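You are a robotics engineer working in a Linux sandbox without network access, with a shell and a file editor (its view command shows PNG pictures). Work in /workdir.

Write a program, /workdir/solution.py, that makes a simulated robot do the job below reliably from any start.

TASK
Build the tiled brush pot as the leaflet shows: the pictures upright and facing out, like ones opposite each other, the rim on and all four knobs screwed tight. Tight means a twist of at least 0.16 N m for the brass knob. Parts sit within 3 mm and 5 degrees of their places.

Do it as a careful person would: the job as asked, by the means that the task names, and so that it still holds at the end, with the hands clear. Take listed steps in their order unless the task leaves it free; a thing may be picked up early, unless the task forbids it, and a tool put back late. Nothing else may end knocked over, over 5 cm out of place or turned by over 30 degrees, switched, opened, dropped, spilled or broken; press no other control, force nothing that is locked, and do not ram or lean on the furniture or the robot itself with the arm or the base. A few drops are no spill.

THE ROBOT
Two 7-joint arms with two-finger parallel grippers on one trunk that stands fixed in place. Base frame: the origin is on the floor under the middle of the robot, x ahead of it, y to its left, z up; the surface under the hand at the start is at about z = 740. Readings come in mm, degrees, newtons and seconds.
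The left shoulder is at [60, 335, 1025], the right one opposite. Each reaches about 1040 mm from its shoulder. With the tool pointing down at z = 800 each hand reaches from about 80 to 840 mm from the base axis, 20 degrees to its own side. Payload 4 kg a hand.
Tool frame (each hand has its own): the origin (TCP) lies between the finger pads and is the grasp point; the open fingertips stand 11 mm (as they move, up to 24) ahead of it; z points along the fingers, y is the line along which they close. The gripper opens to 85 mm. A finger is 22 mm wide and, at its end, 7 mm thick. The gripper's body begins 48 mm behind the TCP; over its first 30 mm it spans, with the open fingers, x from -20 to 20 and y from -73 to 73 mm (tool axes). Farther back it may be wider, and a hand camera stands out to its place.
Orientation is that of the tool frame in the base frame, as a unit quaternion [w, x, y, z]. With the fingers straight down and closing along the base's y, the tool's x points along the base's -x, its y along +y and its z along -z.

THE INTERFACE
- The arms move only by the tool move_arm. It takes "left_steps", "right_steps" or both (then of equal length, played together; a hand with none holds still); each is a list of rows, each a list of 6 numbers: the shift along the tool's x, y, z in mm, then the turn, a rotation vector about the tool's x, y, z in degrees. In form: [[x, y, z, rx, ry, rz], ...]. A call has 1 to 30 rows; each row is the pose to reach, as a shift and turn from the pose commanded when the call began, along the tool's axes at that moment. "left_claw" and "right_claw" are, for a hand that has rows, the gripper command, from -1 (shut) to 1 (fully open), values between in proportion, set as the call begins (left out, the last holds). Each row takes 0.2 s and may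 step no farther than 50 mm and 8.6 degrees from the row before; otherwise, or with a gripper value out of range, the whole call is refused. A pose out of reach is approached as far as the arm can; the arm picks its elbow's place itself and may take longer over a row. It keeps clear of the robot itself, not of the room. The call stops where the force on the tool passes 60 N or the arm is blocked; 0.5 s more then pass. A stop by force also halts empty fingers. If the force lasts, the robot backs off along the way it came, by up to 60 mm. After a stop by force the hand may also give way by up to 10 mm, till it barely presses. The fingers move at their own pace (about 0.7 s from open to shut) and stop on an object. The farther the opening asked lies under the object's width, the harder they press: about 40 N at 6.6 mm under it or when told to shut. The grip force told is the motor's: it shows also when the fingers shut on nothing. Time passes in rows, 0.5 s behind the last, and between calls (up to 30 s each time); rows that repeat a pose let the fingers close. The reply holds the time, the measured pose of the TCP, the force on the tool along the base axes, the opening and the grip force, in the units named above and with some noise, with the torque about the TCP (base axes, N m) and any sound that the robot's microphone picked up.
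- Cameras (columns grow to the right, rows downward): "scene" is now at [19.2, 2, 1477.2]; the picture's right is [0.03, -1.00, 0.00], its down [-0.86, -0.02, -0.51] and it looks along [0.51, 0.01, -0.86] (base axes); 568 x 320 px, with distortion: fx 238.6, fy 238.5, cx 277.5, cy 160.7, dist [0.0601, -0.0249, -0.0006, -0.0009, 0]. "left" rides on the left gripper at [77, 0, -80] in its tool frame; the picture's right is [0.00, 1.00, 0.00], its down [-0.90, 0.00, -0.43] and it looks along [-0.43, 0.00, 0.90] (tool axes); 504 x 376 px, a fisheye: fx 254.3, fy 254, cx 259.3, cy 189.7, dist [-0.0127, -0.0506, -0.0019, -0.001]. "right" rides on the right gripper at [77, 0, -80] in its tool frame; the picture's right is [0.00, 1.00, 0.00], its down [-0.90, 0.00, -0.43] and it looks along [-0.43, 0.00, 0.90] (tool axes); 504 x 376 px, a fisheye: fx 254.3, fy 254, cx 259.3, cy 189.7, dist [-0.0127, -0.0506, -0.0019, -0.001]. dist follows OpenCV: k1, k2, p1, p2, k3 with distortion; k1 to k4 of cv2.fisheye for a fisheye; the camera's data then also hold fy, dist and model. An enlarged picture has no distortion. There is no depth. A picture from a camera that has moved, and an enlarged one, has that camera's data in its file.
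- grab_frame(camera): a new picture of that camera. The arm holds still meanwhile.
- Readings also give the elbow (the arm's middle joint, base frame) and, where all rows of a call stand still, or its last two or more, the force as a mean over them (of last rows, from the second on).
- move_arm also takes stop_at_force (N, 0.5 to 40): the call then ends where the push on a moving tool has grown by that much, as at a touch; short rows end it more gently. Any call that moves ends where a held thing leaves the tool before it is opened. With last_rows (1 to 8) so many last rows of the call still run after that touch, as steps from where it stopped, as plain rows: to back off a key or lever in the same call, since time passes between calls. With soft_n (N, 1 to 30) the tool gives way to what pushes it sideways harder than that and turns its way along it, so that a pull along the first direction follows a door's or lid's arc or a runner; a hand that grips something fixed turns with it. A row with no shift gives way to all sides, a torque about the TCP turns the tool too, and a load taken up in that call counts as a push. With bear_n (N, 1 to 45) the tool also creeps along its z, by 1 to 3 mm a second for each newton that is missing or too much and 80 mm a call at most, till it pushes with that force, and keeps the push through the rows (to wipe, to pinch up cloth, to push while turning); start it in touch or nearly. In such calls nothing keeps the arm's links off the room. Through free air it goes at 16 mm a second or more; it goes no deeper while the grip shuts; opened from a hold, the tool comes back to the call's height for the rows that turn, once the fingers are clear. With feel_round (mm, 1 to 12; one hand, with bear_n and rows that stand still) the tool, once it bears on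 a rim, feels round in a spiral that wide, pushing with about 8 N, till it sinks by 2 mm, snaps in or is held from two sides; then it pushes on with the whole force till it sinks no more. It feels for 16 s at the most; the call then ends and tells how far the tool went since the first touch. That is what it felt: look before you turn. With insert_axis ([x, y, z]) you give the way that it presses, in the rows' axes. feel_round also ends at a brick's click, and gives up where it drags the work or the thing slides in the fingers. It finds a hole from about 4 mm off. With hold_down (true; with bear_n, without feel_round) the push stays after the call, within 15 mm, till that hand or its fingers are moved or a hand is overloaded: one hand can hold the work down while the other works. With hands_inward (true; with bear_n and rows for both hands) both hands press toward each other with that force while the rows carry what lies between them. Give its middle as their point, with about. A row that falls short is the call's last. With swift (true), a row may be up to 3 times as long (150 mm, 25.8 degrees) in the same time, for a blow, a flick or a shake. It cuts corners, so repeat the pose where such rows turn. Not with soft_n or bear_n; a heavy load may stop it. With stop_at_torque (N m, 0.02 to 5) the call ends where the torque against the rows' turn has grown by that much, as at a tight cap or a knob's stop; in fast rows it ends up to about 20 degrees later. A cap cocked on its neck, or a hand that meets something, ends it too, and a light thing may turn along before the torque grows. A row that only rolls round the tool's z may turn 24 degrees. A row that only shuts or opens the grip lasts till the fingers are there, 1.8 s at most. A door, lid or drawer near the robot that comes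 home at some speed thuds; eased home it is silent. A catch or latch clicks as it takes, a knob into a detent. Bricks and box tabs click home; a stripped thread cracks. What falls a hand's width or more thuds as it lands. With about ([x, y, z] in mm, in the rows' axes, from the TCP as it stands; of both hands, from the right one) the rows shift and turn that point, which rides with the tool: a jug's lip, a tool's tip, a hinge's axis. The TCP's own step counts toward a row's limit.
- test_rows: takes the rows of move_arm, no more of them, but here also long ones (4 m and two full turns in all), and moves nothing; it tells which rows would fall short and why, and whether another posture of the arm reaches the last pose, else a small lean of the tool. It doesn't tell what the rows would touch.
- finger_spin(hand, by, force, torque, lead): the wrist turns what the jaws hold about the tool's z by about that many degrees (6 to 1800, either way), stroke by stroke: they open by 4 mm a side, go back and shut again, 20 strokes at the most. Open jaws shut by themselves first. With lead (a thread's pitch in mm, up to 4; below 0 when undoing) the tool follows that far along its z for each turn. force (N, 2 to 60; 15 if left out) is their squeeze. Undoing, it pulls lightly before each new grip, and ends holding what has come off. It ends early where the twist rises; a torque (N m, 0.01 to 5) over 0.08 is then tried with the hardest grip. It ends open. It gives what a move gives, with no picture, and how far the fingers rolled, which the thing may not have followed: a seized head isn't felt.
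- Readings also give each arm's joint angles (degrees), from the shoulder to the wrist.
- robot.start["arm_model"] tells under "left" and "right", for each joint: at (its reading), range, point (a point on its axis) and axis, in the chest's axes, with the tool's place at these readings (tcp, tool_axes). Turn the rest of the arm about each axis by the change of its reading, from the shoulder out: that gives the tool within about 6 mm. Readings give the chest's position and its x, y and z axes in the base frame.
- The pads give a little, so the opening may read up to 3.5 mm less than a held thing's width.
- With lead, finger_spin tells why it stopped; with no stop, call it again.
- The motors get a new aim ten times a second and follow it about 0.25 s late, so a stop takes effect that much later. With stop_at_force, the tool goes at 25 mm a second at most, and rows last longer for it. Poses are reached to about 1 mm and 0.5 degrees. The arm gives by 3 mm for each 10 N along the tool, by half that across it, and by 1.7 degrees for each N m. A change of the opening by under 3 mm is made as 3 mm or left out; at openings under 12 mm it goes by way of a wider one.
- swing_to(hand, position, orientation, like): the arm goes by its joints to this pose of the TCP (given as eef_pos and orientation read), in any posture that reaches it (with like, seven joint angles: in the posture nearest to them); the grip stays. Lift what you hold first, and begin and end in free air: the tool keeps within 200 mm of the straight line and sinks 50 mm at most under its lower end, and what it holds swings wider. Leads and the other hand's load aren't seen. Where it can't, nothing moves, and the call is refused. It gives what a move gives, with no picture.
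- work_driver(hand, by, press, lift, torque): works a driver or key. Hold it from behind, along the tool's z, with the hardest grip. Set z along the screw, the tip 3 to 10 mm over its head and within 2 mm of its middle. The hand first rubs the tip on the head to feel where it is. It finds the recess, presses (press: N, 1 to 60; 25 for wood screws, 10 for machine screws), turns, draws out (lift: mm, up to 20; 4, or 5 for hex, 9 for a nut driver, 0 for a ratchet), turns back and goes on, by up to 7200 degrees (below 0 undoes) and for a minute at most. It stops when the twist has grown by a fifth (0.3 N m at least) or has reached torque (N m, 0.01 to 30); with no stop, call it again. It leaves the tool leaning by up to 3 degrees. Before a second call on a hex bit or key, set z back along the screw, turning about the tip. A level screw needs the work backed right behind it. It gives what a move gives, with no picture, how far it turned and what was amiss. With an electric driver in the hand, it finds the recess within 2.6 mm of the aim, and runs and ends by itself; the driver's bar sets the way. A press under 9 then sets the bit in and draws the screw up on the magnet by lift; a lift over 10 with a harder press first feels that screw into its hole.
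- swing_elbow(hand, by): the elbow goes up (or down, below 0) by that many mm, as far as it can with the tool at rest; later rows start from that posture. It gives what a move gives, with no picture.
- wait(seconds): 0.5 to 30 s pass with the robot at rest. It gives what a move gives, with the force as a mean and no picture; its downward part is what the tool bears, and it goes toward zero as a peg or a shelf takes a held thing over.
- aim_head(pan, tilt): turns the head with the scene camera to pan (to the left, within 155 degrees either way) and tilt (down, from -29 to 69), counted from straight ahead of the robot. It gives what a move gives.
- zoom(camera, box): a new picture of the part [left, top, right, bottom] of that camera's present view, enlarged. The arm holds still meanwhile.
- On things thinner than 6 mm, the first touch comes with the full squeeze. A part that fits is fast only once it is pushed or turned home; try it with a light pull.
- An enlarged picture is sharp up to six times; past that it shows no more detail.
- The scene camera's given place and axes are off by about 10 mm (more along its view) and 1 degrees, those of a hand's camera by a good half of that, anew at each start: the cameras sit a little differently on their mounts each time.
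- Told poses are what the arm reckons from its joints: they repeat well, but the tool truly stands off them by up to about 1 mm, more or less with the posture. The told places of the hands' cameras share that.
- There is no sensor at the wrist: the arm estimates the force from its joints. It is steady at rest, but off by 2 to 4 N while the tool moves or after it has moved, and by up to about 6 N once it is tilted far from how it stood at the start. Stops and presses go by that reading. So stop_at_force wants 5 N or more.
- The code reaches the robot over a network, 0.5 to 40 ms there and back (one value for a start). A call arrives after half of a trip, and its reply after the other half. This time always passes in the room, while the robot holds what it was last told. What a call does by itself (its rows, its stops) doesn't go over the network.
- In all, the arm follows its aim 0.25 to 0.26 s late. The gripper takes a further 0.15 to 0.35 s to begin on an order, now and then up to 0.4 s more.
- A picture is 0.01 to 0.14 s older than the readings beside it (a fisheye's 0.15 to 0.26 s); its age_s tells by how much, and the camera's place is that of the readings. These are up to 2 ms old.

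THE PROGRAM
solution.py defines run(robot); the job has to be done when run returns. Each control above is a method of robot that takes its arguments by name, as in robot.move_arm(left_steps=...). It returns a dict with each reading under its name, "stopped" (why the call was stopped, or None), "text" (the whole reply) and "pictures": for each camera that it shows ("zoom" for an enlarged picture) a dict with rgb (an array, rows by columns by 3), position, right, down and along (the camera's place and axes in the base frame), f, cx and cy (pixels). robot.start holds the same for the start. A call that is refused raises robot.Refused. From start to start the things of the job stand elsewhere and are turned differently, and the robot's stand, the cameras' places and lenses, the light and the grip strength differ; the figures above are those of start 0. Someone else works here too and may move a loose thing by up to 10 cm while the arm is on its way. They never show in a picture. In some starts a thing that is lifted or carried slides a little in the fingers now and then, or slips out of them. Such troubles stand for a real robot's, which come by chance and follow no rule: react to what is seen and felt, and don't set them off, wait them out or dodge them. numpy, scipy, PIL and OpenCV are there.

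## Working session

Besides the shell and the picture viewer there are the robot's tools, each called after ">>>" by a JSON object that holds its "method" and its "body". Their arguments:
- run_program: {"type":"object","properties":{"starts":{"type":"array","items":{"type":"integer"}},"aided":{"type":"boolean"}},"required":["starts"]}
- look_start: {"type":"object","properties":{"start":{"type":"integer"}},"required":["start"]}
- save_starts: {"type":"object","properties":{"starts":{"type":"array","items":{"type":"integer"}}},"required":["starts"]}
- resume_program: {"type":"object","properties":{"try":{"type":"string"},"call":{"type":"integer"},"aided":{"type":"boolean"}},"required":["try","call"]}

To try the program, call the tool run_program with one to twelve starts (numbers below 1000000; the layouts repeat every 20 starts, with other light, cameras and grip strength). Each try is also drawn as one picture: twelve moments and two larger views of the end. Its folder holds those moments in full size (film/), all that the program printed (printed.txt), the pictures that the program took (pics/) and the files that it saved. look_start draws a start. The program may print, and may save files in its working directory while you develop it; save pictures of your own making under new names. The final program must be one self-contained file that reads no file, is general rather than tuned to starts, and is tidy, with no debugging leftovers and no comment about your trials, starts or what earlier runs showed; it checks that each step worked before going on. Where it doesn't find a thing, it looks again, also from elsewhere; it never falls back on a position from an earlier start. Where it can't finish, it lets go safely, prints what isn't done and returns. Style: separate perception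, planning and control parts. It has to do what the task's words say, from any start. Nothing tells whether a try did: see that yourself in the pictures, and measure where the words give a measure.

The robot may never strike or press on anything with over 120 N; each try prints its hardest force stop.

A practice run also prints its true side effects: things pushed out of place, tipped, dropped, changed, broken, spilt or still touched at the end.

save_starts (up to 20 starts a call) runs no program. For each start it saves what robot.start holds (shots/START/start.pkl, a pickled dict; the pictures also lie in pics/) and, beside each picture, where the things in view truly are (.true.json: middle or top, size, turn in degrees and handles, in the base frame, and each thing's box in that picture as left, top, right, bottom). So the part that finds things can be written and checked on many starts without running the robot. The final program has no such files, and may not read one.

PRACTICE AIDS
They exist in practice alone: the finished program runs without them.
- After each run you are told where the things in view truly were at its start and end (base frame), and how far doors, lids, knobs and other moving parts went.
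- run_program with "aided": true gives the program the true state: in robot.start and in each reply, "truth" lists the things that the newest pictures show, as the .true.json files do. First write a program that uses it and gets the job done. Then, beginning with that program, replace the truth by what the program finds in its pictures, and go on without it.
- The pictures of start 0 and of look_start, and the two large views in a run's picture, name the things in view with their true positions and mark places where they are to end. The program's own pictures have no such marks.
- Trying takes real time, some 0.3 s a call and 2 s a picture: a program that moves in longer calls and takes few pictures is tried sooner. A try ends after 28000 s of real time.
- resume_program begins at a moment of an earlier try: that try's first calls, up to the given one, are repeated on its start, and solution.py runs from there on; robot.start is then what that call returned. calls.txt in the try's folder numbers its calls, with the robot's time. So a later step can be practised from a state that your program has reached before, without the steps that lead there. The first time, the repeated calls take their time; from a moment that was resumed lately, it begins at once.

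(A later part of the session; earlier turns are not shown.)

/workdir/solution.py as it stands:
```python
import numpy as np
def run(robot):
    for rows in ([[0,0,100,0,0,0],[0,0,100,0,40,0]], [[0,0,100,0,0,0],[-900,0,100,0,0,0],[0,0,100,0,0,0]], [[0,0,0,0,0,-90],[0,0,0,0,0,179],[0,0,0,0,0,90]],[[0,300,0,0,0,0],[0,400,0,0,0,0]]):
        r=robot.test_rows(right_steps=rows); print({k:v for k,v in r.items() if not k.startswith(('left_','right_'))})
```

```bash
cd /workdir && ls -la && ls src && wc -l src/*.py && cat build.py && cat debug.py
```

```text
total 200
drwxr-xr-x  9 agent agent  4096 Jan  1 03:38 .
drwxr-xr-x 22 root  root   4096 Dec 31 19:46 ..
-rw-r--r--  1 agent agent  1839 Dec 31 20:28 armdev.py
-rw-r--r--  1 agent agent  2105 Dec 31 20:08 base_lib.py
-rw-r--r--  1 agent agent   254 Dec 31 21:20 build.py
-rw-r--r--  1 agent agent  2050 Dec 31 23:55 dev.py
-rw-r--r--  1 agent agent   897 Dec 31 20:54 dump.py
-rw-r--r--  1 agent agent   295 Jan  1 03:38 ed.py
-rw-r--r--  1 agent agent   854 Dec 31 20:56 lay.py
-rw-r--r--  1 agent agent     0 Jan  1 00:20 log.txt
-rw-r--r--  1 agent agent  4632 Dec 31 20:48 main.py
-rw-r--r--  1 agent agent  1312 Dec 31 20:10 meas.py
-rw-r--r--  1 agent agent   682 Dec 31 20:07 mont.py
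drwxr-xr-x  2 agent agent  4096 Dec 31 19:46 pics
-rw-r--r--  1 agent agent 10346 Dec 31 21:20 probe009.py
drwxr-xr-x 49 agent agent  4096 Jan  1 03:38 runs
drwxr-xr-x 22 agent agent  4096 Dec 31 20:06 shots
-rw-r--r--  1 agent agent   346 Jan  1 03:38 solution.py
drwxr-xr-x  2 agent agent  4096 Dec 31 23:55 src
drwxr-xr-x  2 agent agent  4096 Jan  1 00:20 src_014
drwxr-xr-x  3 agent agent  4096 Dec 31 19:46 start0
-rw-r--r--  1 agent agent   369 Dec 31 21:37 sv.py
-rw-r--r--  1 agent agent   407 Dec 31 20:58 t0.py
-rw-r--r--  1 agent agent  1460 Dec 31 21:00 t1.py
-rw-r--r--  1 agent agent  1835 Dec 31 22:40 t10.py
-rw-r--r--  1 agent agent  1770 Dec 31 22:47 t11.py
-rw-r--r--  1 agent agent  1259 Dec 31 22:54 t12.py
-rw-r--r--  1 agent agent   866 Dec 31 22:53 t13.py
-rw-r--r--  1 agent agent   857 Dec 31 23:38 t14.py
-rw-r--r--  1 agent agent   641 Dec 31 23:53 t15.py
-rw-r--r--  1 agent agent  1127 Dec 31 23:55 t16.py
-rw-r--r--  1 agent agent   639 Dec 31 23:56 t17.py
-rw-r--r--  1 agent agent  1481 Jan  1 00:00 t18.py
-rw-r--r--  1 agent agent   962 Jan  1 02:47 t19.py
-rw-r--r--  1 agent agent  2218 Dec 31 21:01 t2.py
-rw-r--r--  1 agent agent   426 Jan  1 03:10 t20.py
-rw-r--r--  1 agent agent   503 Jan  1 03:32 t21.py
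-rw-r--r--  1 agent agent   794 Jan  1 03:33 t22.py
-rw-r--r--  1 agent agent   635 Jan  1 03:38 t23.py
-rw-r--r--  1 agent agent  1516 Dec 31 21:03 t3.py
-rw-r--r--  1 agent agent  1600 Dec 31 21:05 t4.py
-rw-r--r--  1 agent agent   967 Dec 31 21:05 t5.py
-rw-r--r--  1 agent agent  1169 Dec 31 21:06 t6.py
-rw-r--r--  1 agent agent  2566 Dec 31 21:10 t7.py
-rw-r--r--  1 agent agent  1034 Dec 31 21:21 t8.py
-rw-r--r--  1 agent agent  1215 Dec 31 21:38 t9.py
-rw-r--r--  1 agent agent   608 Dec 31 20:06 tab.py
drwxr-xr-x  2 agent agent  4096 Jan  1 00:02 v
arm0.py
control.py
debug.py
edges.py
exp1.py
exp2.py
geometry.py
job.py
parts.py
planning.py
strays.py
survey.py
    51 src/arm0.py
   183 src/control.py
    73 src/debug.py
   257 src/edges.py
    26 src/exp1.py
    43 src/exp2.py
    91 src/geometry.py
   370 src/job.py
   276 src/parts.py
   314 src/planning.py
   216 src/strays.py
   161 src/survey.py
  2061 total
import sys,os
mods=['head','geometry','parts','edges','survey','strays','planning','control','job']+sys.argv[1:]
open('/workdir/solution.py','w').write(''.join(open(f'/workdir/src/{m}.py').read() for m in mods if os.path.exists(f'/workdir/src/{m}.py')))cat: debug.py: No such file or directory
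```

```bash
cd /workdir && cat src/geometry.py src/parts.py
```

```text
import functools
import itertools
from dataclasses import dataclass

import cv2
import numpy as np
from scipy import ndimage
from scipy.optimize import least_squares
from scipy.spatial.transform import Rotation

# ======================================================================================
# Geometry: poses are 4 x 4 matrices in the base frame, in millimetres and degrees
# ======================================================================================

TABLE_Z = 740.0
UP = np.array([0.0, 0.0, 1.0])
POINT_DOWN = np.diag([-1.0, 1.0, -1.0])


def pose(position=(0.0, 0.0, 0.0), rotation=None):
    result = np.eye(4)
    result[:3, 3] = position
    if rotation is not None:
        result[:3, :3] = rotation
    return result


def turn(vector):
    return cv2.Rodrigues(np.radians(np.asarray(vector, float)))[0]


def turn_vector(rotation):
    return Rotation.from_matrix(rotation[:3, :3]).as_rotvec(degrees=True)


def upright(x, y, z, yaw=0.0):
    return pose((x, y, z), turn([0, 0, yaw]))


def tool_pose(position, yaw, lean=0.0):
    """A tool that points down; a positive lean swings its tip towards its camera's side."""
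    return pose(position, turn([0, 0, yaw]) @ POINT_DOWN @ turn([0, lean, 0]))


def inverse(T):
    return np.linalg.inv(T)


def transform(T, points):
    return np.asarray(points, float) @ T[:3, :3].T + T[:3, 3]


def shifted(T, offset):
    return pose(T[:3, 3] + offset, T[:3, :3])


def raised(T, height):
    return shifted(T, UP * height)


def at_height(T, z):
    return raised(T, z - T[2, 3])


def wrap(angle, period=360.0):
    return (angle + period / 2) % period - period / 2


def bearing(vector):
    return float(np.degrees(np.arctan2(vector[1], vector[0])))


def yaw_of(rotation):
    """The part of a rotation that is about the vertical."""
    return bearing((rotation[0, 0] + rotation[1, 1], rotation[1, 0] - rotation[0, 1]))


def tool_yaw(T):
    return yaw_of(T[:3, :3] @ POINT_DOWN)


def tilt_of(T):
    return float(np.degrees(np.arccos(np.clip(T[2, 2], -1, 1))))


def flat_distance(a, b):
    return float(np.linalg.norm(a[:2, 3] - b[:2, 3]))


def unit(vectors):
    return vectors / (np.linalg.norm(vectors, axis=-1, keepdims=True) + 1e-12)


# ======================================================================================
# Parts: what the kit, its holders and the gripper look like
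# ======================================================================================

PITCH = 45.0  # from the middle of the pot to a rod, along either axis
CORNERS = [(-PITCH, -PITCH), (PITCH, -PITCH), (PITCH, PITCH), (-PITCH, PITCH)]
PLATE_TOP = 16.4
SOCKET_FLOOR = 12.0
ROD_TIP = 139.0
POST_HEIGHT = 105.0
TILE_HEIGHT = 99.0
RIM_HEIGHT = 12.0
RIM_SEAT = SOCKET_FLOOR + POST_HEIGHT
KNOB_SINK = 4.0  # how far a knob drops over a rod before its thread takes
HOLDER_TOP = 12.0
HOLDER_PLACES = (-93.0, -31.0, 31.0, 93.0)


@dataclass
class Shape:
    """Points along a body's edges, to match with pictures, and boxes that fill the body."""
    points: np.ndarray
    tangents: np.ndarray
    faces: np.ndarray  # the normals on both sides of each point
    sharp: np.ndarray  # sharp edges show even where they are not on the outline
    boxes: np.ndarray  # lowest and highest corner of each box

    def skin(self):
        return skin(self.boxes)

    @classmethod
    def build(cls, edges, boxes, spacing, fewest=1):
        rows = []
        for start, end, one, other, sharp in edges:
            start, end = np.array(start, float), np.array(end, float)
            count = max(fewest, round(np.linalg.norm(end - start) / spacing))
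            for share in (np.arange(count) + 0.5) / count:
                rows.append((start + share * (end - start), unit(end - start), (one, other), sharp))
        return cls(*(np.array(column) for column in zip(*rows)), np.array(boxes, float))


@dataclass(eq=False)
class Part:
    kind: str
    pose: np.ndarray
    shape: Shape = None
    picture: str = None

    def __post_init__(self):
        self.shape = self.shape or SHAPES[self.kind]

    def at(self, new_pose):
        return Part(self.kind, new_pose, self.shape, self.picture)

    @property
    def corners(self):
        return transform(self.pose, box_corners(self.shape.boxes).reshape(-1, 3))

    @property
    def middle(self):
        return (self.corners.min(0) + self.corners.max(0)) / 2


def box(half_x, half_y, bottom, top, x=0.0, y=0.0):
    return [(x - half_x, y - half_y, bottom), (x + half_x, y + half_y, top)]


def box_corners(boxes):
    return np.array([list(itertools.product(*zip(*one))) for one in boxes])


def skin(boxes):
    """Points spread over the faces of boxes, more closely on small ones."""
    points = []
    for low, high in boxes:
        spacing = np.clip(np.min(high - low) / 2, 6, 24)
        lines = [np.linspace(a, b, int(np.ceil((b - a) / spacing)) + 1) for a, b in zip(low, high)]
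        grid = np.array(list(itertools.product(*lines)))
        points.append(grid[np.any((grid == low) | (grid == high), axis=1)])
    return np.concatenate(points)


def rectangle(half_x, half_y, x=0.0, y=0.0):
    return np.array([(-half_x, -half_y), (half_x, -half_y), (half_x, half_y), (-half_x, half_y)]) + (x, y)


def polygon(radius, sides, x=0.0, y=0.0):
    angles = (np.arange(sides) + 0.5) * 2 * np.pi / sides
    return radius * np.c_[np.cos(angles), np.sin(angles)] + (x, y)


def prism_edges(outline, bottom, top):
    """Edges of an upright prism; the outline runs anticlockwise, or clockwise round a hole."""
    following = np.roll(outline, -1, 0)
    sides = unit(following - outline)
    outward = np.c_[sides[:, 1], -sides[:, 0], np.zeros(len(sides))]
    edges = []
    for i, (a, b) in enumerate(zip(outline, following)):
        edges.append(((*a, top), (*b, top), outward[i], UP, True))
        edges.append(((*a, bottom), (*b, bottom), outward[i], -UP, True))
        bend = np.cross(outward[i - 1], outward[i])[2]
        if bend > 0:
            edges.append(((*a, bottom), (*a, top), outward[i - 1], outward[i], bend > 0.7))
    return edges


def hole_edges(outline, top):
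    return [edge for edge in prism_edges(outline[::-1], top - 1, top) if edge[0][2] == top]


def lathe_edges(profile, sides, x=0.0, y=0.0):
    """Edges of a round body, from the radii and heights of its side; only its top ring is sharp."""
    rings = [np.c_[polygon(radius, sides, x, y), np.full(sides, z)] for radius, z in profile]
    normals = [unit(np.cross(np.roll(low, -1, 0) - low, high - low)) for low, high in zip(rings, rings[1:])]
    normals.append(np.tile(UP, (sides, 1)))
    edges = []
    for level, (low, high) in enumerate(zip(rings, rings[1:])):
        for i in range(sides):
            edges.append((low[i], high[i], normals[level][i - 1], normals[level][i], False))
            edges.append((high[i - 1], high[i], normals[level][i - 1], normals[level + 1][i - 1],
                          high is rings[-1] and profile[-1][0] > 1))
    return edges


def base_shape():
    edges = prism_edges(rectangle(64.4, 64.4), 0, PLATE_TOP)
    boxes = [box(64.4, 64.4, 0, PLATE_TOP)]
    for x, y in CORNERS:
        edges += hole_edges(rectangle(12.65, 12.65, x, y), PLATE_TOP)
        edges += lathe_edges([(2.85, ROD_TIP - depth) for depth in range(11, 0, -2)] + [(2, ROD_TIP)], 20, x, y)
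        boxes.append(box(2.1, 2.1, PLATE_TOP, ROD_TIP, x, y))
    return Shape.build(edges, boxes, 4.0)


def post_shape():
    """The grooves are in the +x and +y faces and widen at the top."""
    side, floor = 11.9, 7.0

    def outline(lip):
        return np.array([(-side, -side), (side, -side), (side, -lip), (floor, -lip), (floor, lip), (side, lip),
                         (side, side), (lip, side), (lip, floor), (-lip, floor), (-lip, side), (-side, side)])

    edges = [edge for edge in prism_edges(outline(4.4), 0, POST_HEIGHT) if edge[0][2] == 0]
    edges += [edge for edge in prism_edges(outline(5.4), 0, POST_HEIGHT) if edge[0][2] > 0]
    edges += hole_edges(polygon(3.7, 12), POST_HEIGHT)
    boxes = [[(x0, y0, 0), (x1, y1, POST_HEIGHT)] for x0, y0, x1, y1 in
             [(-side, -side, floor, floor), (-side, -side, side, -5), (-side, -side, -5, side), (5, 5, side, side)]]
    return Shape.build(edges, boxes, 4.0, fewest=3)


def notch_shape():
    """The outline of the +x groove in the top of a post."""
    outline = [(11, -5.4), (7, -5.4), (7, 5.4), (11, 5.4)]
    edges = [((*a, POST_HEIGHT), (*b, POST_HEIGHT), UP, UP, True) for a, b in zip(outline, outline[1:])]
    return Shape.build(edges, np.zeros((0, 2, 3)), 0.7)


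def post_ends_shape():
    """The lips of the grooves at both ends of a post, which tell its top from its foot."""
    edges = []
    for side, (z, inward, lip) in itertools.product((-1, 1), ((0, 1, 4.4), (POST_HEIGHT, -1, 5.5))):
        wall = (0, -side, 0)
        edges.append(((11.9, side * lip, z), (11.9, side * (lip + 4.4) / 2, z + 2 * inward), (1, 0, 0), wall, True))
        edges.append(((7.6, side * lip, z), (11.9, side * lip, z), -inward * UP, wall, True))
    edges += [(*(np.take(vector, (1, 0, 2)) for vector in edge[:4]), True) for edge in edges]
    return Shape.build(edges, post_shape().boxes, 0.4)


def tile_shape():
    """The picture is on the -y face."""
    edges = prism_edges(rectangle(37.25, 3.45), 0.2, TILE_HEIGHT - 0.5)
    return Shape.build(edges, [box(37.25, 3.45, 0, TILE_HEIGHT - 0.5)], 5.0, fewest=12)


def rim_shape():
    edges = prism_edges(rectangle(60, 60), 0, RIM_HEIGHT) + prism_edges(rectangle(35, 35)[::-1], 0, RIM_HEIGHT)
    for x, y in CORNERS:
        edges += hole_edges(polygon(3.8, 12, x, y), RIM_HEIGHT)
    boxes = [box(60, 12.5, 0, RIM_HEIGHT, y=side) for side in (-47.5, 47.5)]
    boxes += [box(12.5, 60, 0, RIM_HEIGHT, x=side) for side in (-47.5, 47.5)]
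    return Shape.build(edges, boxes, 4.0)


def knob_shape():
    """A narrow foot, a twelve-sided collar and a dome."""
    dome = [(10.3, 13.3), (8.5, 16.4), (6.35, 17.9), (3.2, 19.0), (0.3, 19.4)]
    edges = prism_edges(polygon(11.0, 12), 4.15, 13.3) + lathe_edges(dome, 24)
    underside = prism_edges(polygon(7.0, 24), 0, 4.15) + prism_edges(polygon(3.3, 16)[::-1], 0, 1)
    edges += [edge for edge in underside if edge[0][2] == 0]
    boxes = [box(10, 4.3, 4.2, 13.3), box(4.3, 10, 4.2, 13.3), box(7.4, 7.4, 4.2, 14), box(5, 5, 0, 17), box(3, 3, 0, 18.5)]
    return Shape.build(edges, boxes, 1.2)


def plain_shape(half_x, half_y, height, spacing):
    return Shape.build(prism_edges(rectangle(half_x, half_y), 0, height), [box(half_x, half_y, 0, height)], spacing, 2)


def holder_shape(half_width, fixture):
    edges = prism_edges(rectangle(half_width, 125), 0, HOLDER_TOP)
    boxes = [box(half_width, 125, 0, HOLDER_TOP)] + [box(*fixture, y=y) for y in HOLDER_PLACES]
    return Shape.build(edges, boxes, 5.0)


def leaflet_shape():
    """A tent card that rises at 60 degrees from a foot line along y."""
    levels = np.arange(0, 280, 20)
    return block_shape([box(160 - z / 1.75, 212, z, z + 20, x=157) for z in levels])


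def block_shape(boxes):
    """A body that only hides things or stands in the way."""
    return Shape(np.zeros((0, 3)), np.zeros((0, 3)), np.zeros((0, 2, 3)), np.zeros(0, bool), np.array(boxes, float))


SHAPES = {
    'base': base_shape(), 'post': post_shape(), 'tile': tile_shape(), 'rim': rim_shape(), 'knob': knob_shape(),
    'stand': holder_shape(35, (3, 3, HOLDER_TOP, 34)), 'rack': holder_shape(47.5, (30, 10, HOLDER_TOP, 38)),
    'leaflet': leaflet_shape(), 'notch': notch_shape(), 'post ends': post_ends_shape(),
}


def fingertip_reach(opening):
    """How far the fingertips stand ahead of the TCP; each finger swings on a link."""
    return float(np.sqrt(57.5 ** 2 - (opening / 2 - 5.7) ** 2) - 33.2)


@functools.lru_cache(maxsize=None)
def gripper_shape(opening):
    """Fingers, knuckles, body, cameras and wrist, in the tool frame."""
    tip, half = fingertip_reach(opening), opening / 2
    boxes = [box(19, 72, -92, -48), box(39, 42, -150, -92), box(13, 17, -123, -84, x=-40),
             box(30, 18, -130, -76, x=70), box(22, 40, -168, -140, x=58), box(46, 46, -350, -150)]
    for side in (-1, 1):
        boxes.append(box(11, 3.75, tip - 38, tip, y=side * (half + 3.75)))
        boxes.append(box(13, 5, tip - 38, tip - 12, y=side * (half + 12)))
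        boxes.append(box(19, 16, -48, tip - 38, y=side * (half + 17)))
    return block_shape(boxes)


class Solids:
    """The boxes of several parts, in the base frame."""

    def __init__(self, parts):
        rows = [(part.pose[:3, :3], transform(part.pose, one.mean(0)), (one[1] - one[0]) / 2)
                for part in parts for one in part.shape.boxes]
        self.axes = np.reshape([row[0] for row in rows], (-1, 3, 3))
        self.middles, self.halves = (np.reshape([row[k] for row in rows], (-1, 3)) for k in (1, 2))
        self.extents = np.einsum('nij,nj->ni', np.abs(self.axes), self.halves)

    def near(self, points, distance):
        low, high = points.min(0) - distance, points.max(0) + distance
        return np.all((self.middles - self.extents < high) & (self.middles + self.extents > low), axis=1)

    def clearance(self, points, enough=25.0):
        """From the points to the nearest box; below zero inside one."""
        near = self.near(points, enough)
        if not near.any():
            return enough
        points = points[points[:, 2] < (self.middles + self.extents)[near, 2].max() + enough]
        outside = np.abs((points - self.middles[near, None]) @ self.axes[near]) - self.halves[near, None]
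        distances = np.linalg.norm(np.maximum(outside, 0), axis=2) + np.minimum(outside.max(2), 0)
        return min(enough, float(distances.min()))

    def hide(self, points, eye, margin):
        """Whether a box, grown by the margin, lies between each point and the eye."""
        near = self.near(np.r_[points, [eye]], 1.0)
        start = (points - self.middles[near, None]) @ self.axes[near]
        ray = (eye - points) @ self.axes[near]
        ray[np.abs(ray) < 1e-9] = 1e-9
        halves = self.halves[near, None] + margin
        one, other = (-halves - start) / ray, (halves - start) / ray
        enter, leave = np.minimum(one, other).max(2), np.maximum(one, other).min(2)
        return ((enter < leave) & (leave > 0) & (leave < 1)).any(0)
```

```bash
cd /workdir && cat src/edges.py
```

```text
# ======================================================================================
# Perception, 1: matching a part's edges with pictures
# ======================================================================================

# How far a part may be from where it is expected: along x, y, z, then about x, y, z
ON_TABLE = (6.0, 6.0, 0.7, 0.1, 0.1, 4.0)
UNMOVED = (2.0, 2.0, 0.7, 0.1, 0.1, 1.0)
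IN_HOLDER = (4.0, 4.0, 1.0, 1.0, 1.0, 4.0)
IN_FINGERS = (1.2, 1.0, 3.0, 0.5, 0.7, 0.7)
SLIPPED = (3.0, 1.0, 7.0, 2.0, 3.0, 1.5)
ON_ROD = (1.5, 1.5, 2.0, 2.0, 2.0, 4.0)
ANY_WAY = (6.0, 6.0, 5.0, 1.0, 1.0, 3.0)

# Brightness and two colour differences; wood and table often differ only in colour
CONTRASTS = np.array([[0.3, 0.5, 0.2], [0.8, 0.0, -0.8], [0.4, -0.8, 0.4]])


@dataclass
class View:
    """An undistorted picture from a hand's camera."""
    image: np.ndarray
    camera: np.ndarray
    focal: float
    centre: np.ndarray
    hand: list  # the gripper and its load

    @property
    def eye(self):
        return self.camera[:3, 3]

    def project(self, points):
        """Pixel positions, and whether they are in the picture."""
        local = transform(inverse(self.camera), points)
        pixels = self.focal * local[..., :2] / np.maximum(local[..., 2:], 1.0) + self.centre
        size = np.array(self.image.shape[1::-1])
        return pixels, (local[..., 2] > 1) & np.all((pixels > 1) & (pixels < size - 2), axis=-1)

    def sample(self, points, layer=None):
        """Values of the picture, or of a layer of the same size, at a two-dimensional array of points."""
        pixels = self.project(points)[0].astype(np.float32)
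        return cv2.remap(self.image if layer is None else layer, pixels[..., 0], pixels[..., 1],
                         cv2.INTER_LINEAR, borderMode=cv2.BORDER_REPLICATE)

    def shows(self, points, others=()):
        return self.project(points)[1] & ~Solids([*self.hand, *others]).hide(points, self.eye, 0.5)


class Lens:
    """A hand's fisheye camera: where it sits on the tool and what it can see."""

    def __init__(self, picture, tool):
        self.mount = inverse(tool) @ self.told_pose(picture)
        self.error = np.eye(4)
        self.focal, self.centre = picture['f'], np.array([picture['cx'], picture['cy']])
        self.distortion = np.array(picture['dist'])
        self.size = np.array(picture['rgb'].shape[1::-1])

    @staticmethod
    def told_pose(picture):
        axes = np.column_stack([picture[name] for name in ('right', 'down', 'along')])
        return pose(picture['position'], Rotation.from_matrix(axes).as_matrix())

    def pixels(self, tool, points):
        local = transform(inverse(tool @ self.mount @ self.error), points)
        radius = np.linalg.norm(local[:, :2], axis=1, keepdims=True)
        angle = np.minimum(np.arctan2(radius, local[:, 2:]), 1.2)
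        angle = angle * (1 + angle ** (2 * np.arange(1, 5)) @ self.distortion[:4, None])
        return self.centre + self.focal * angle * unit(local[:, :2])

    def sees(self, tool, points, others):
        pixels = self.pixels(tool, points)
        inside = np.all((pixels > 5) & (pixels < self.size - 5) & (np.abs(pixels - self.centre) < 190), axis=1)
        return inside & ~Solids(others).hide(points, (tool @ self.mount @ self.error)[:3, 3], 0.5)

    def box_around(self, tool, points, margin):
        """The piece of the picture that holds the points, with a margin in millimetres."""
        around = (points[:, None] + margin * np.r_[np.eye(3), -np.eye(3)]).reshape(-1, 3)
        pixels = np.clip(self.pixels(tool, around), np.maximum(self.centre - 190, 0), np.minimum(self.centre + 190, self.size))
        half = min(max(42, np.ptp(pixels, axis=0).max() / 2), self.size.min() / 2)
        middle = np.clip((pixels.min(0) + pixels.max(0)) / 2, half, self.size - half)
        return [int(value) for value in np.r_[middle - half, middle + half]]

    def view(self, picture, hand):
        return View(picture['rgb'].astype(np.float32), self.told_pose(picture) @ self.error, picture['f'],
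                    np.array([picture['cx'], picture['cy']]), hand)


@dataclass
class Edges:
    """Visible edge points, and the contrast met at a row of offsets across each of them."""
    points: np.ndarray
    normals: np.ndarray
    grain: np.ndarray  # millimetres per pixel
    offsets: np.ndarray
    contrast: np.ndarray

    @property
    def tolerance(self):
        return np.hypot(0.25, 0.8 * self.grain)

    def slopes(self, frame):
        """How far each point moves across its edge for each small shift and turn of the frame."""
        points, normals = transform(inverse(frame), self.points), self.normals @ frame[:3, :3]
        return np.c_[normals, np.radians(np.cross(points, normals))]

    def nearest(self, expected, spread):
        """Offset and contrast of the best edge near the expected offset."""
        c = self.contrast
        peaks = (c[:, 1:-1] >= c[:, :-2]) & (c[:, 1:-1] > c[:, 2:])
        nearness = np.exp(-0.5 * ((self.offsets[1:-1] - expected[:, None]) / spread[:, None]) ** 2)
        best = np.argmax(peaks * c[:, 1:-1] * nearness, axis=1) + 1
        rows = np.arange(len(c))
        before, at, after = (c[rows, best + k] for k in (-1, 0, 1))
        between = np.clip(0.5 * (before - after) / np.minimum(before - 2 * at + after, -1e-6), -0.5, 0.5)
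        return self.offsets[best] + between * (self.offsets[1] - self.offsets[0]), at * peaks[rows, best - 1]

    def support(self, expected):
        """How much more contrast lies at the expected offsets than a little beside them."""
        agreement = []
        for aside in (0.0, -2.5, 2.5):
            aim = expected + aside * self.tolerance
            offsets, contrast = self.nearest(aim, self.tolerance)
            agreement.append(np.mean(contrast * np.exp(-0.5 * ((offsets - aim) / (0.8 * self.tolerance)) ** 2)))
        return float(agreement[0] - np.mean(agreement[1:]))


@dataclass
class Match:
    motion: np.ndarray  # takes the parts from where they were expected to where they are
    support: float  # how clearly the pictures show their edges there, from about 0 to 1
    count: int

    @property
    def found(self):
        return self.support > 0.25


def visible_edges(parts, view, others):
    points = np.concatenate([transform(part.pose, part.shape.points) for part in parts])
    tangents = np.concatenate([part.shape.tangents @ part.pose[:3, :3].T for part in parts])
    faces = np.concatenate([part.shape.faces @ part.pose[:3, :3].T for part in parts])
    sharp = np.concatenate([part.shape.sharp for part in parts])
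    sight = unit(view.eye - points)
    facing = np.einsum('nkj,nj->nk', faces, sight) > 0
    normals = np.cross(tangents, sight)
    keep = np.where(sharp, facing.any(1), facing[:, 0] != facing[:, 1]) & (np.linalg.norm(normals, axis=1) > 0.15)
    keep[keep] = view.shows(points[keep], others) & ~Solids(parts).hide(points[keep], view.eye, -0.4)
    return points[keep], unit(normals[keep]), np.cross(sight, unit(normals))[keep]


def read_edges(parts, views, others, reach):
    offsets = np.linspace(-reach, reach, 81)
    step = offsets[1] - offsets[0]
    rows = []
    for view in views:
        points, normals, tangents = visible_edges(parts, view, others)
        if len(points) == 0:
            continue
        grain = transform(inverse(view.camera), points)[:, 2] / view.focal
        across = points[:, None] + offsets[:, None] * normals[:, None]
        colours = np.mean([view.sample(across + (k * grain[:, None] * tangents)[:, None]) for k in (-2, 0, 2)], axis=0)
        blur = max(0.8, np.median(grain) / step, 0.1 / step)
        change = ndimage.gaussian_filter1d(colours @ CONTRASTS.T, blur, axis=1, order=1, mode='nearest')
        level = ndimage.gaussian_filter1d(colours.mean(2), 6 * blur, axis=1, mode='nearest')
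        strength = np.linalg.norm(change, axis=2) * blur / (level + 25)
        strength = np.maximum(strength - 0.7 * ndimage.gaussian_filter1d(strength, 4 * blur, axis=1, mode='nearest'), 0)
        rows.append((points, normals, grain, strength / (strength + 0.02)))
    if not rows:
        return None
    points, normals, grain, contrast = (np.concatenate(column) for column in zip(*rows))
    return Edges(points, normals, grain, offsets, contrast)


def search_motion(edges, frame, slack, so_far, scales):
    """The motion, within the slack, that lays the edges on the most contrast; searched ever more finely."""
    random = np.random.default_rng(0)
    chosen = random.permutation(len(edges.points))[:400]
    slopes, contrast = edges.slopes(frame)[chosen], edges.contrast[chosen]
    step = edges.offsets[1] - edges.offsets[0]
    best = np.zeros((1, 6))
    for scale in scales:
        spread = np.linalg.inv(6 * slopes.T @ slopes / len(slopes) / scale ** 2 + np.diag(slack ** -2))
        tries = best[random.integers(len(best), size=2000)] + random.multivariate_normal(np.zeros(6), spread, 2000)
        tries = np.r_[best, tries]
        smooth = ndimage.gaussian_filter1d(contrast, max(0.7, min(1.5, 0.25 * scale) / step), axis=1, mode='constant')
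        smooth = np.pad(smooth, ((0, 0), (1, 1)))
        columns = np.clip(np.rint((tries @ slopes.T - edges.offsets[0]) / step).astype(int) + 1, 0, smooth.shape[1] - 1)
        likelihood = np.exp(-0.01 * np.sum(((so_far + tries) / slack) ** 2, axis=1))
        best = tries[np.argsort(-smooth[np.arange(len(slopes)), columns].mean(1) * likelihood)[:30]]
    return best[0]


def refine_motion(edges, frame, slack, so_far):
    """A robust least-squares step onto the nearest edges, and how well it lands on them."""
    slopes, tolerance = edges.slopes(frame), edges.tolerance
    motion = np.zeros(6)
    for spread in (1.5, 1.0, 1.0):
        offsets, contrast = edges.nearest(slopes @ motion, 1.5 * spread * tolerance)
        misfit = (offsets - slopes @ motion) / tolerance
        weights = contrast / (1 + (misfit / spread) ** 2) ** 2 / tolerance ** 2 * min(1.0, 100 / len(offsets))
        motion = np.linalg.solve(slopes.T @ (weights[:, None] * slopes) + np.diag(slack ** -2),
                                 slopes.T @ (weights * offsets) - so_far / slack ** 2)
    return motion, edges.support(slopes @ motion)


def support(parts, views, others):
    """How clearly the views show the parts' edges just where they are."""
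    edges = read_edges(parts, views, others, 3.5)
    return edges.support(np.zeros(len(edges.points))) if edges else 0.0


def match(parts, views, slack, others=(), frame=None):
    """Move the parts as one body, about the frame, till their edges lie on those in the views."""
    slack = np.array(slack, float)
    frame = pose(parts[0].middle, parts[0].pose[:3, :3]) if frame is None else frame
    step, clearness, edges = np.zeros(6), 0.0, None
    for reach, scales in ((2.5 * slack[:3].max() + 2, (30, 3, 1.5, 0.8)), (3.5, (1.2, 0.8, 0.5, 0.25)), (3.5, None)):
        moved = frame @ pose(step[:3], turn(step[3:]))
        edges = read_edges([part.at(moved @ inverse(frame) @ part.pose) for part in parts], views, others, reach)
        if edges is None or len(edges.points) < 15:
            return Match(np.eye(4), 0.0, 0)
        pivot = pose(moved[:3, 3], frame[:3, :3])
        if scales:
            step = step + search_motion(edges, pivot, slack, step, scales)
        else:
            change, clearness = refine_motion(edges, pivot, slack, step)
            step = step + change
    return Match(frame @ pose(step[:3], turn(step[3:])) @ inverse(frame), clearness, len(edges.points))


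def match_near_first(parts, views, slacks, others=(), frame=None):
    """A match within the first slack, unless a wider one is clearly better."""
    best = None
    for slack in slacks:
        seen = match(parts, views, slack, others, frame)
        if best is None or seen.support > best.support + 0.06:
            best = seen
    return best


def camera_error(views, poses):
    """How a camera really sits against its told place, from the poses that it saw of the pot's base."""
    centre = pose(UP * ROD_TIP / 2)

    def misfit(guess):
        error, base = pose(guess[:3], turn(guess[3:6])), upright(*guess[6:]) @ centre
        rows = [guess[:3] / 6, guess[3:6] / 1.0, [(guess[8] - TABLE_Z) / 0.3]]
        for view, seen in zip(views, poses):
            off = inverse(base) @ view.camera @ error @ inverse(view.camera) @ seen @ centre
            rows += [off[:3, 3] / 0.5, turn_vector(off) / 0.15]
        return np.concatenate(rows)

    start = np.r_[np.zeros(6), poses[0][:2, 3], TABLE_Z, yaw_of(poses[0])]
    result = least_squares(misfit, start, loss='soft_l1')
    return pose(result.x[:3], turn(result.x[3:6])), upright(*result.x[6:]), float(np.sqrt(np.mean(result.fun ** 2)))
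```

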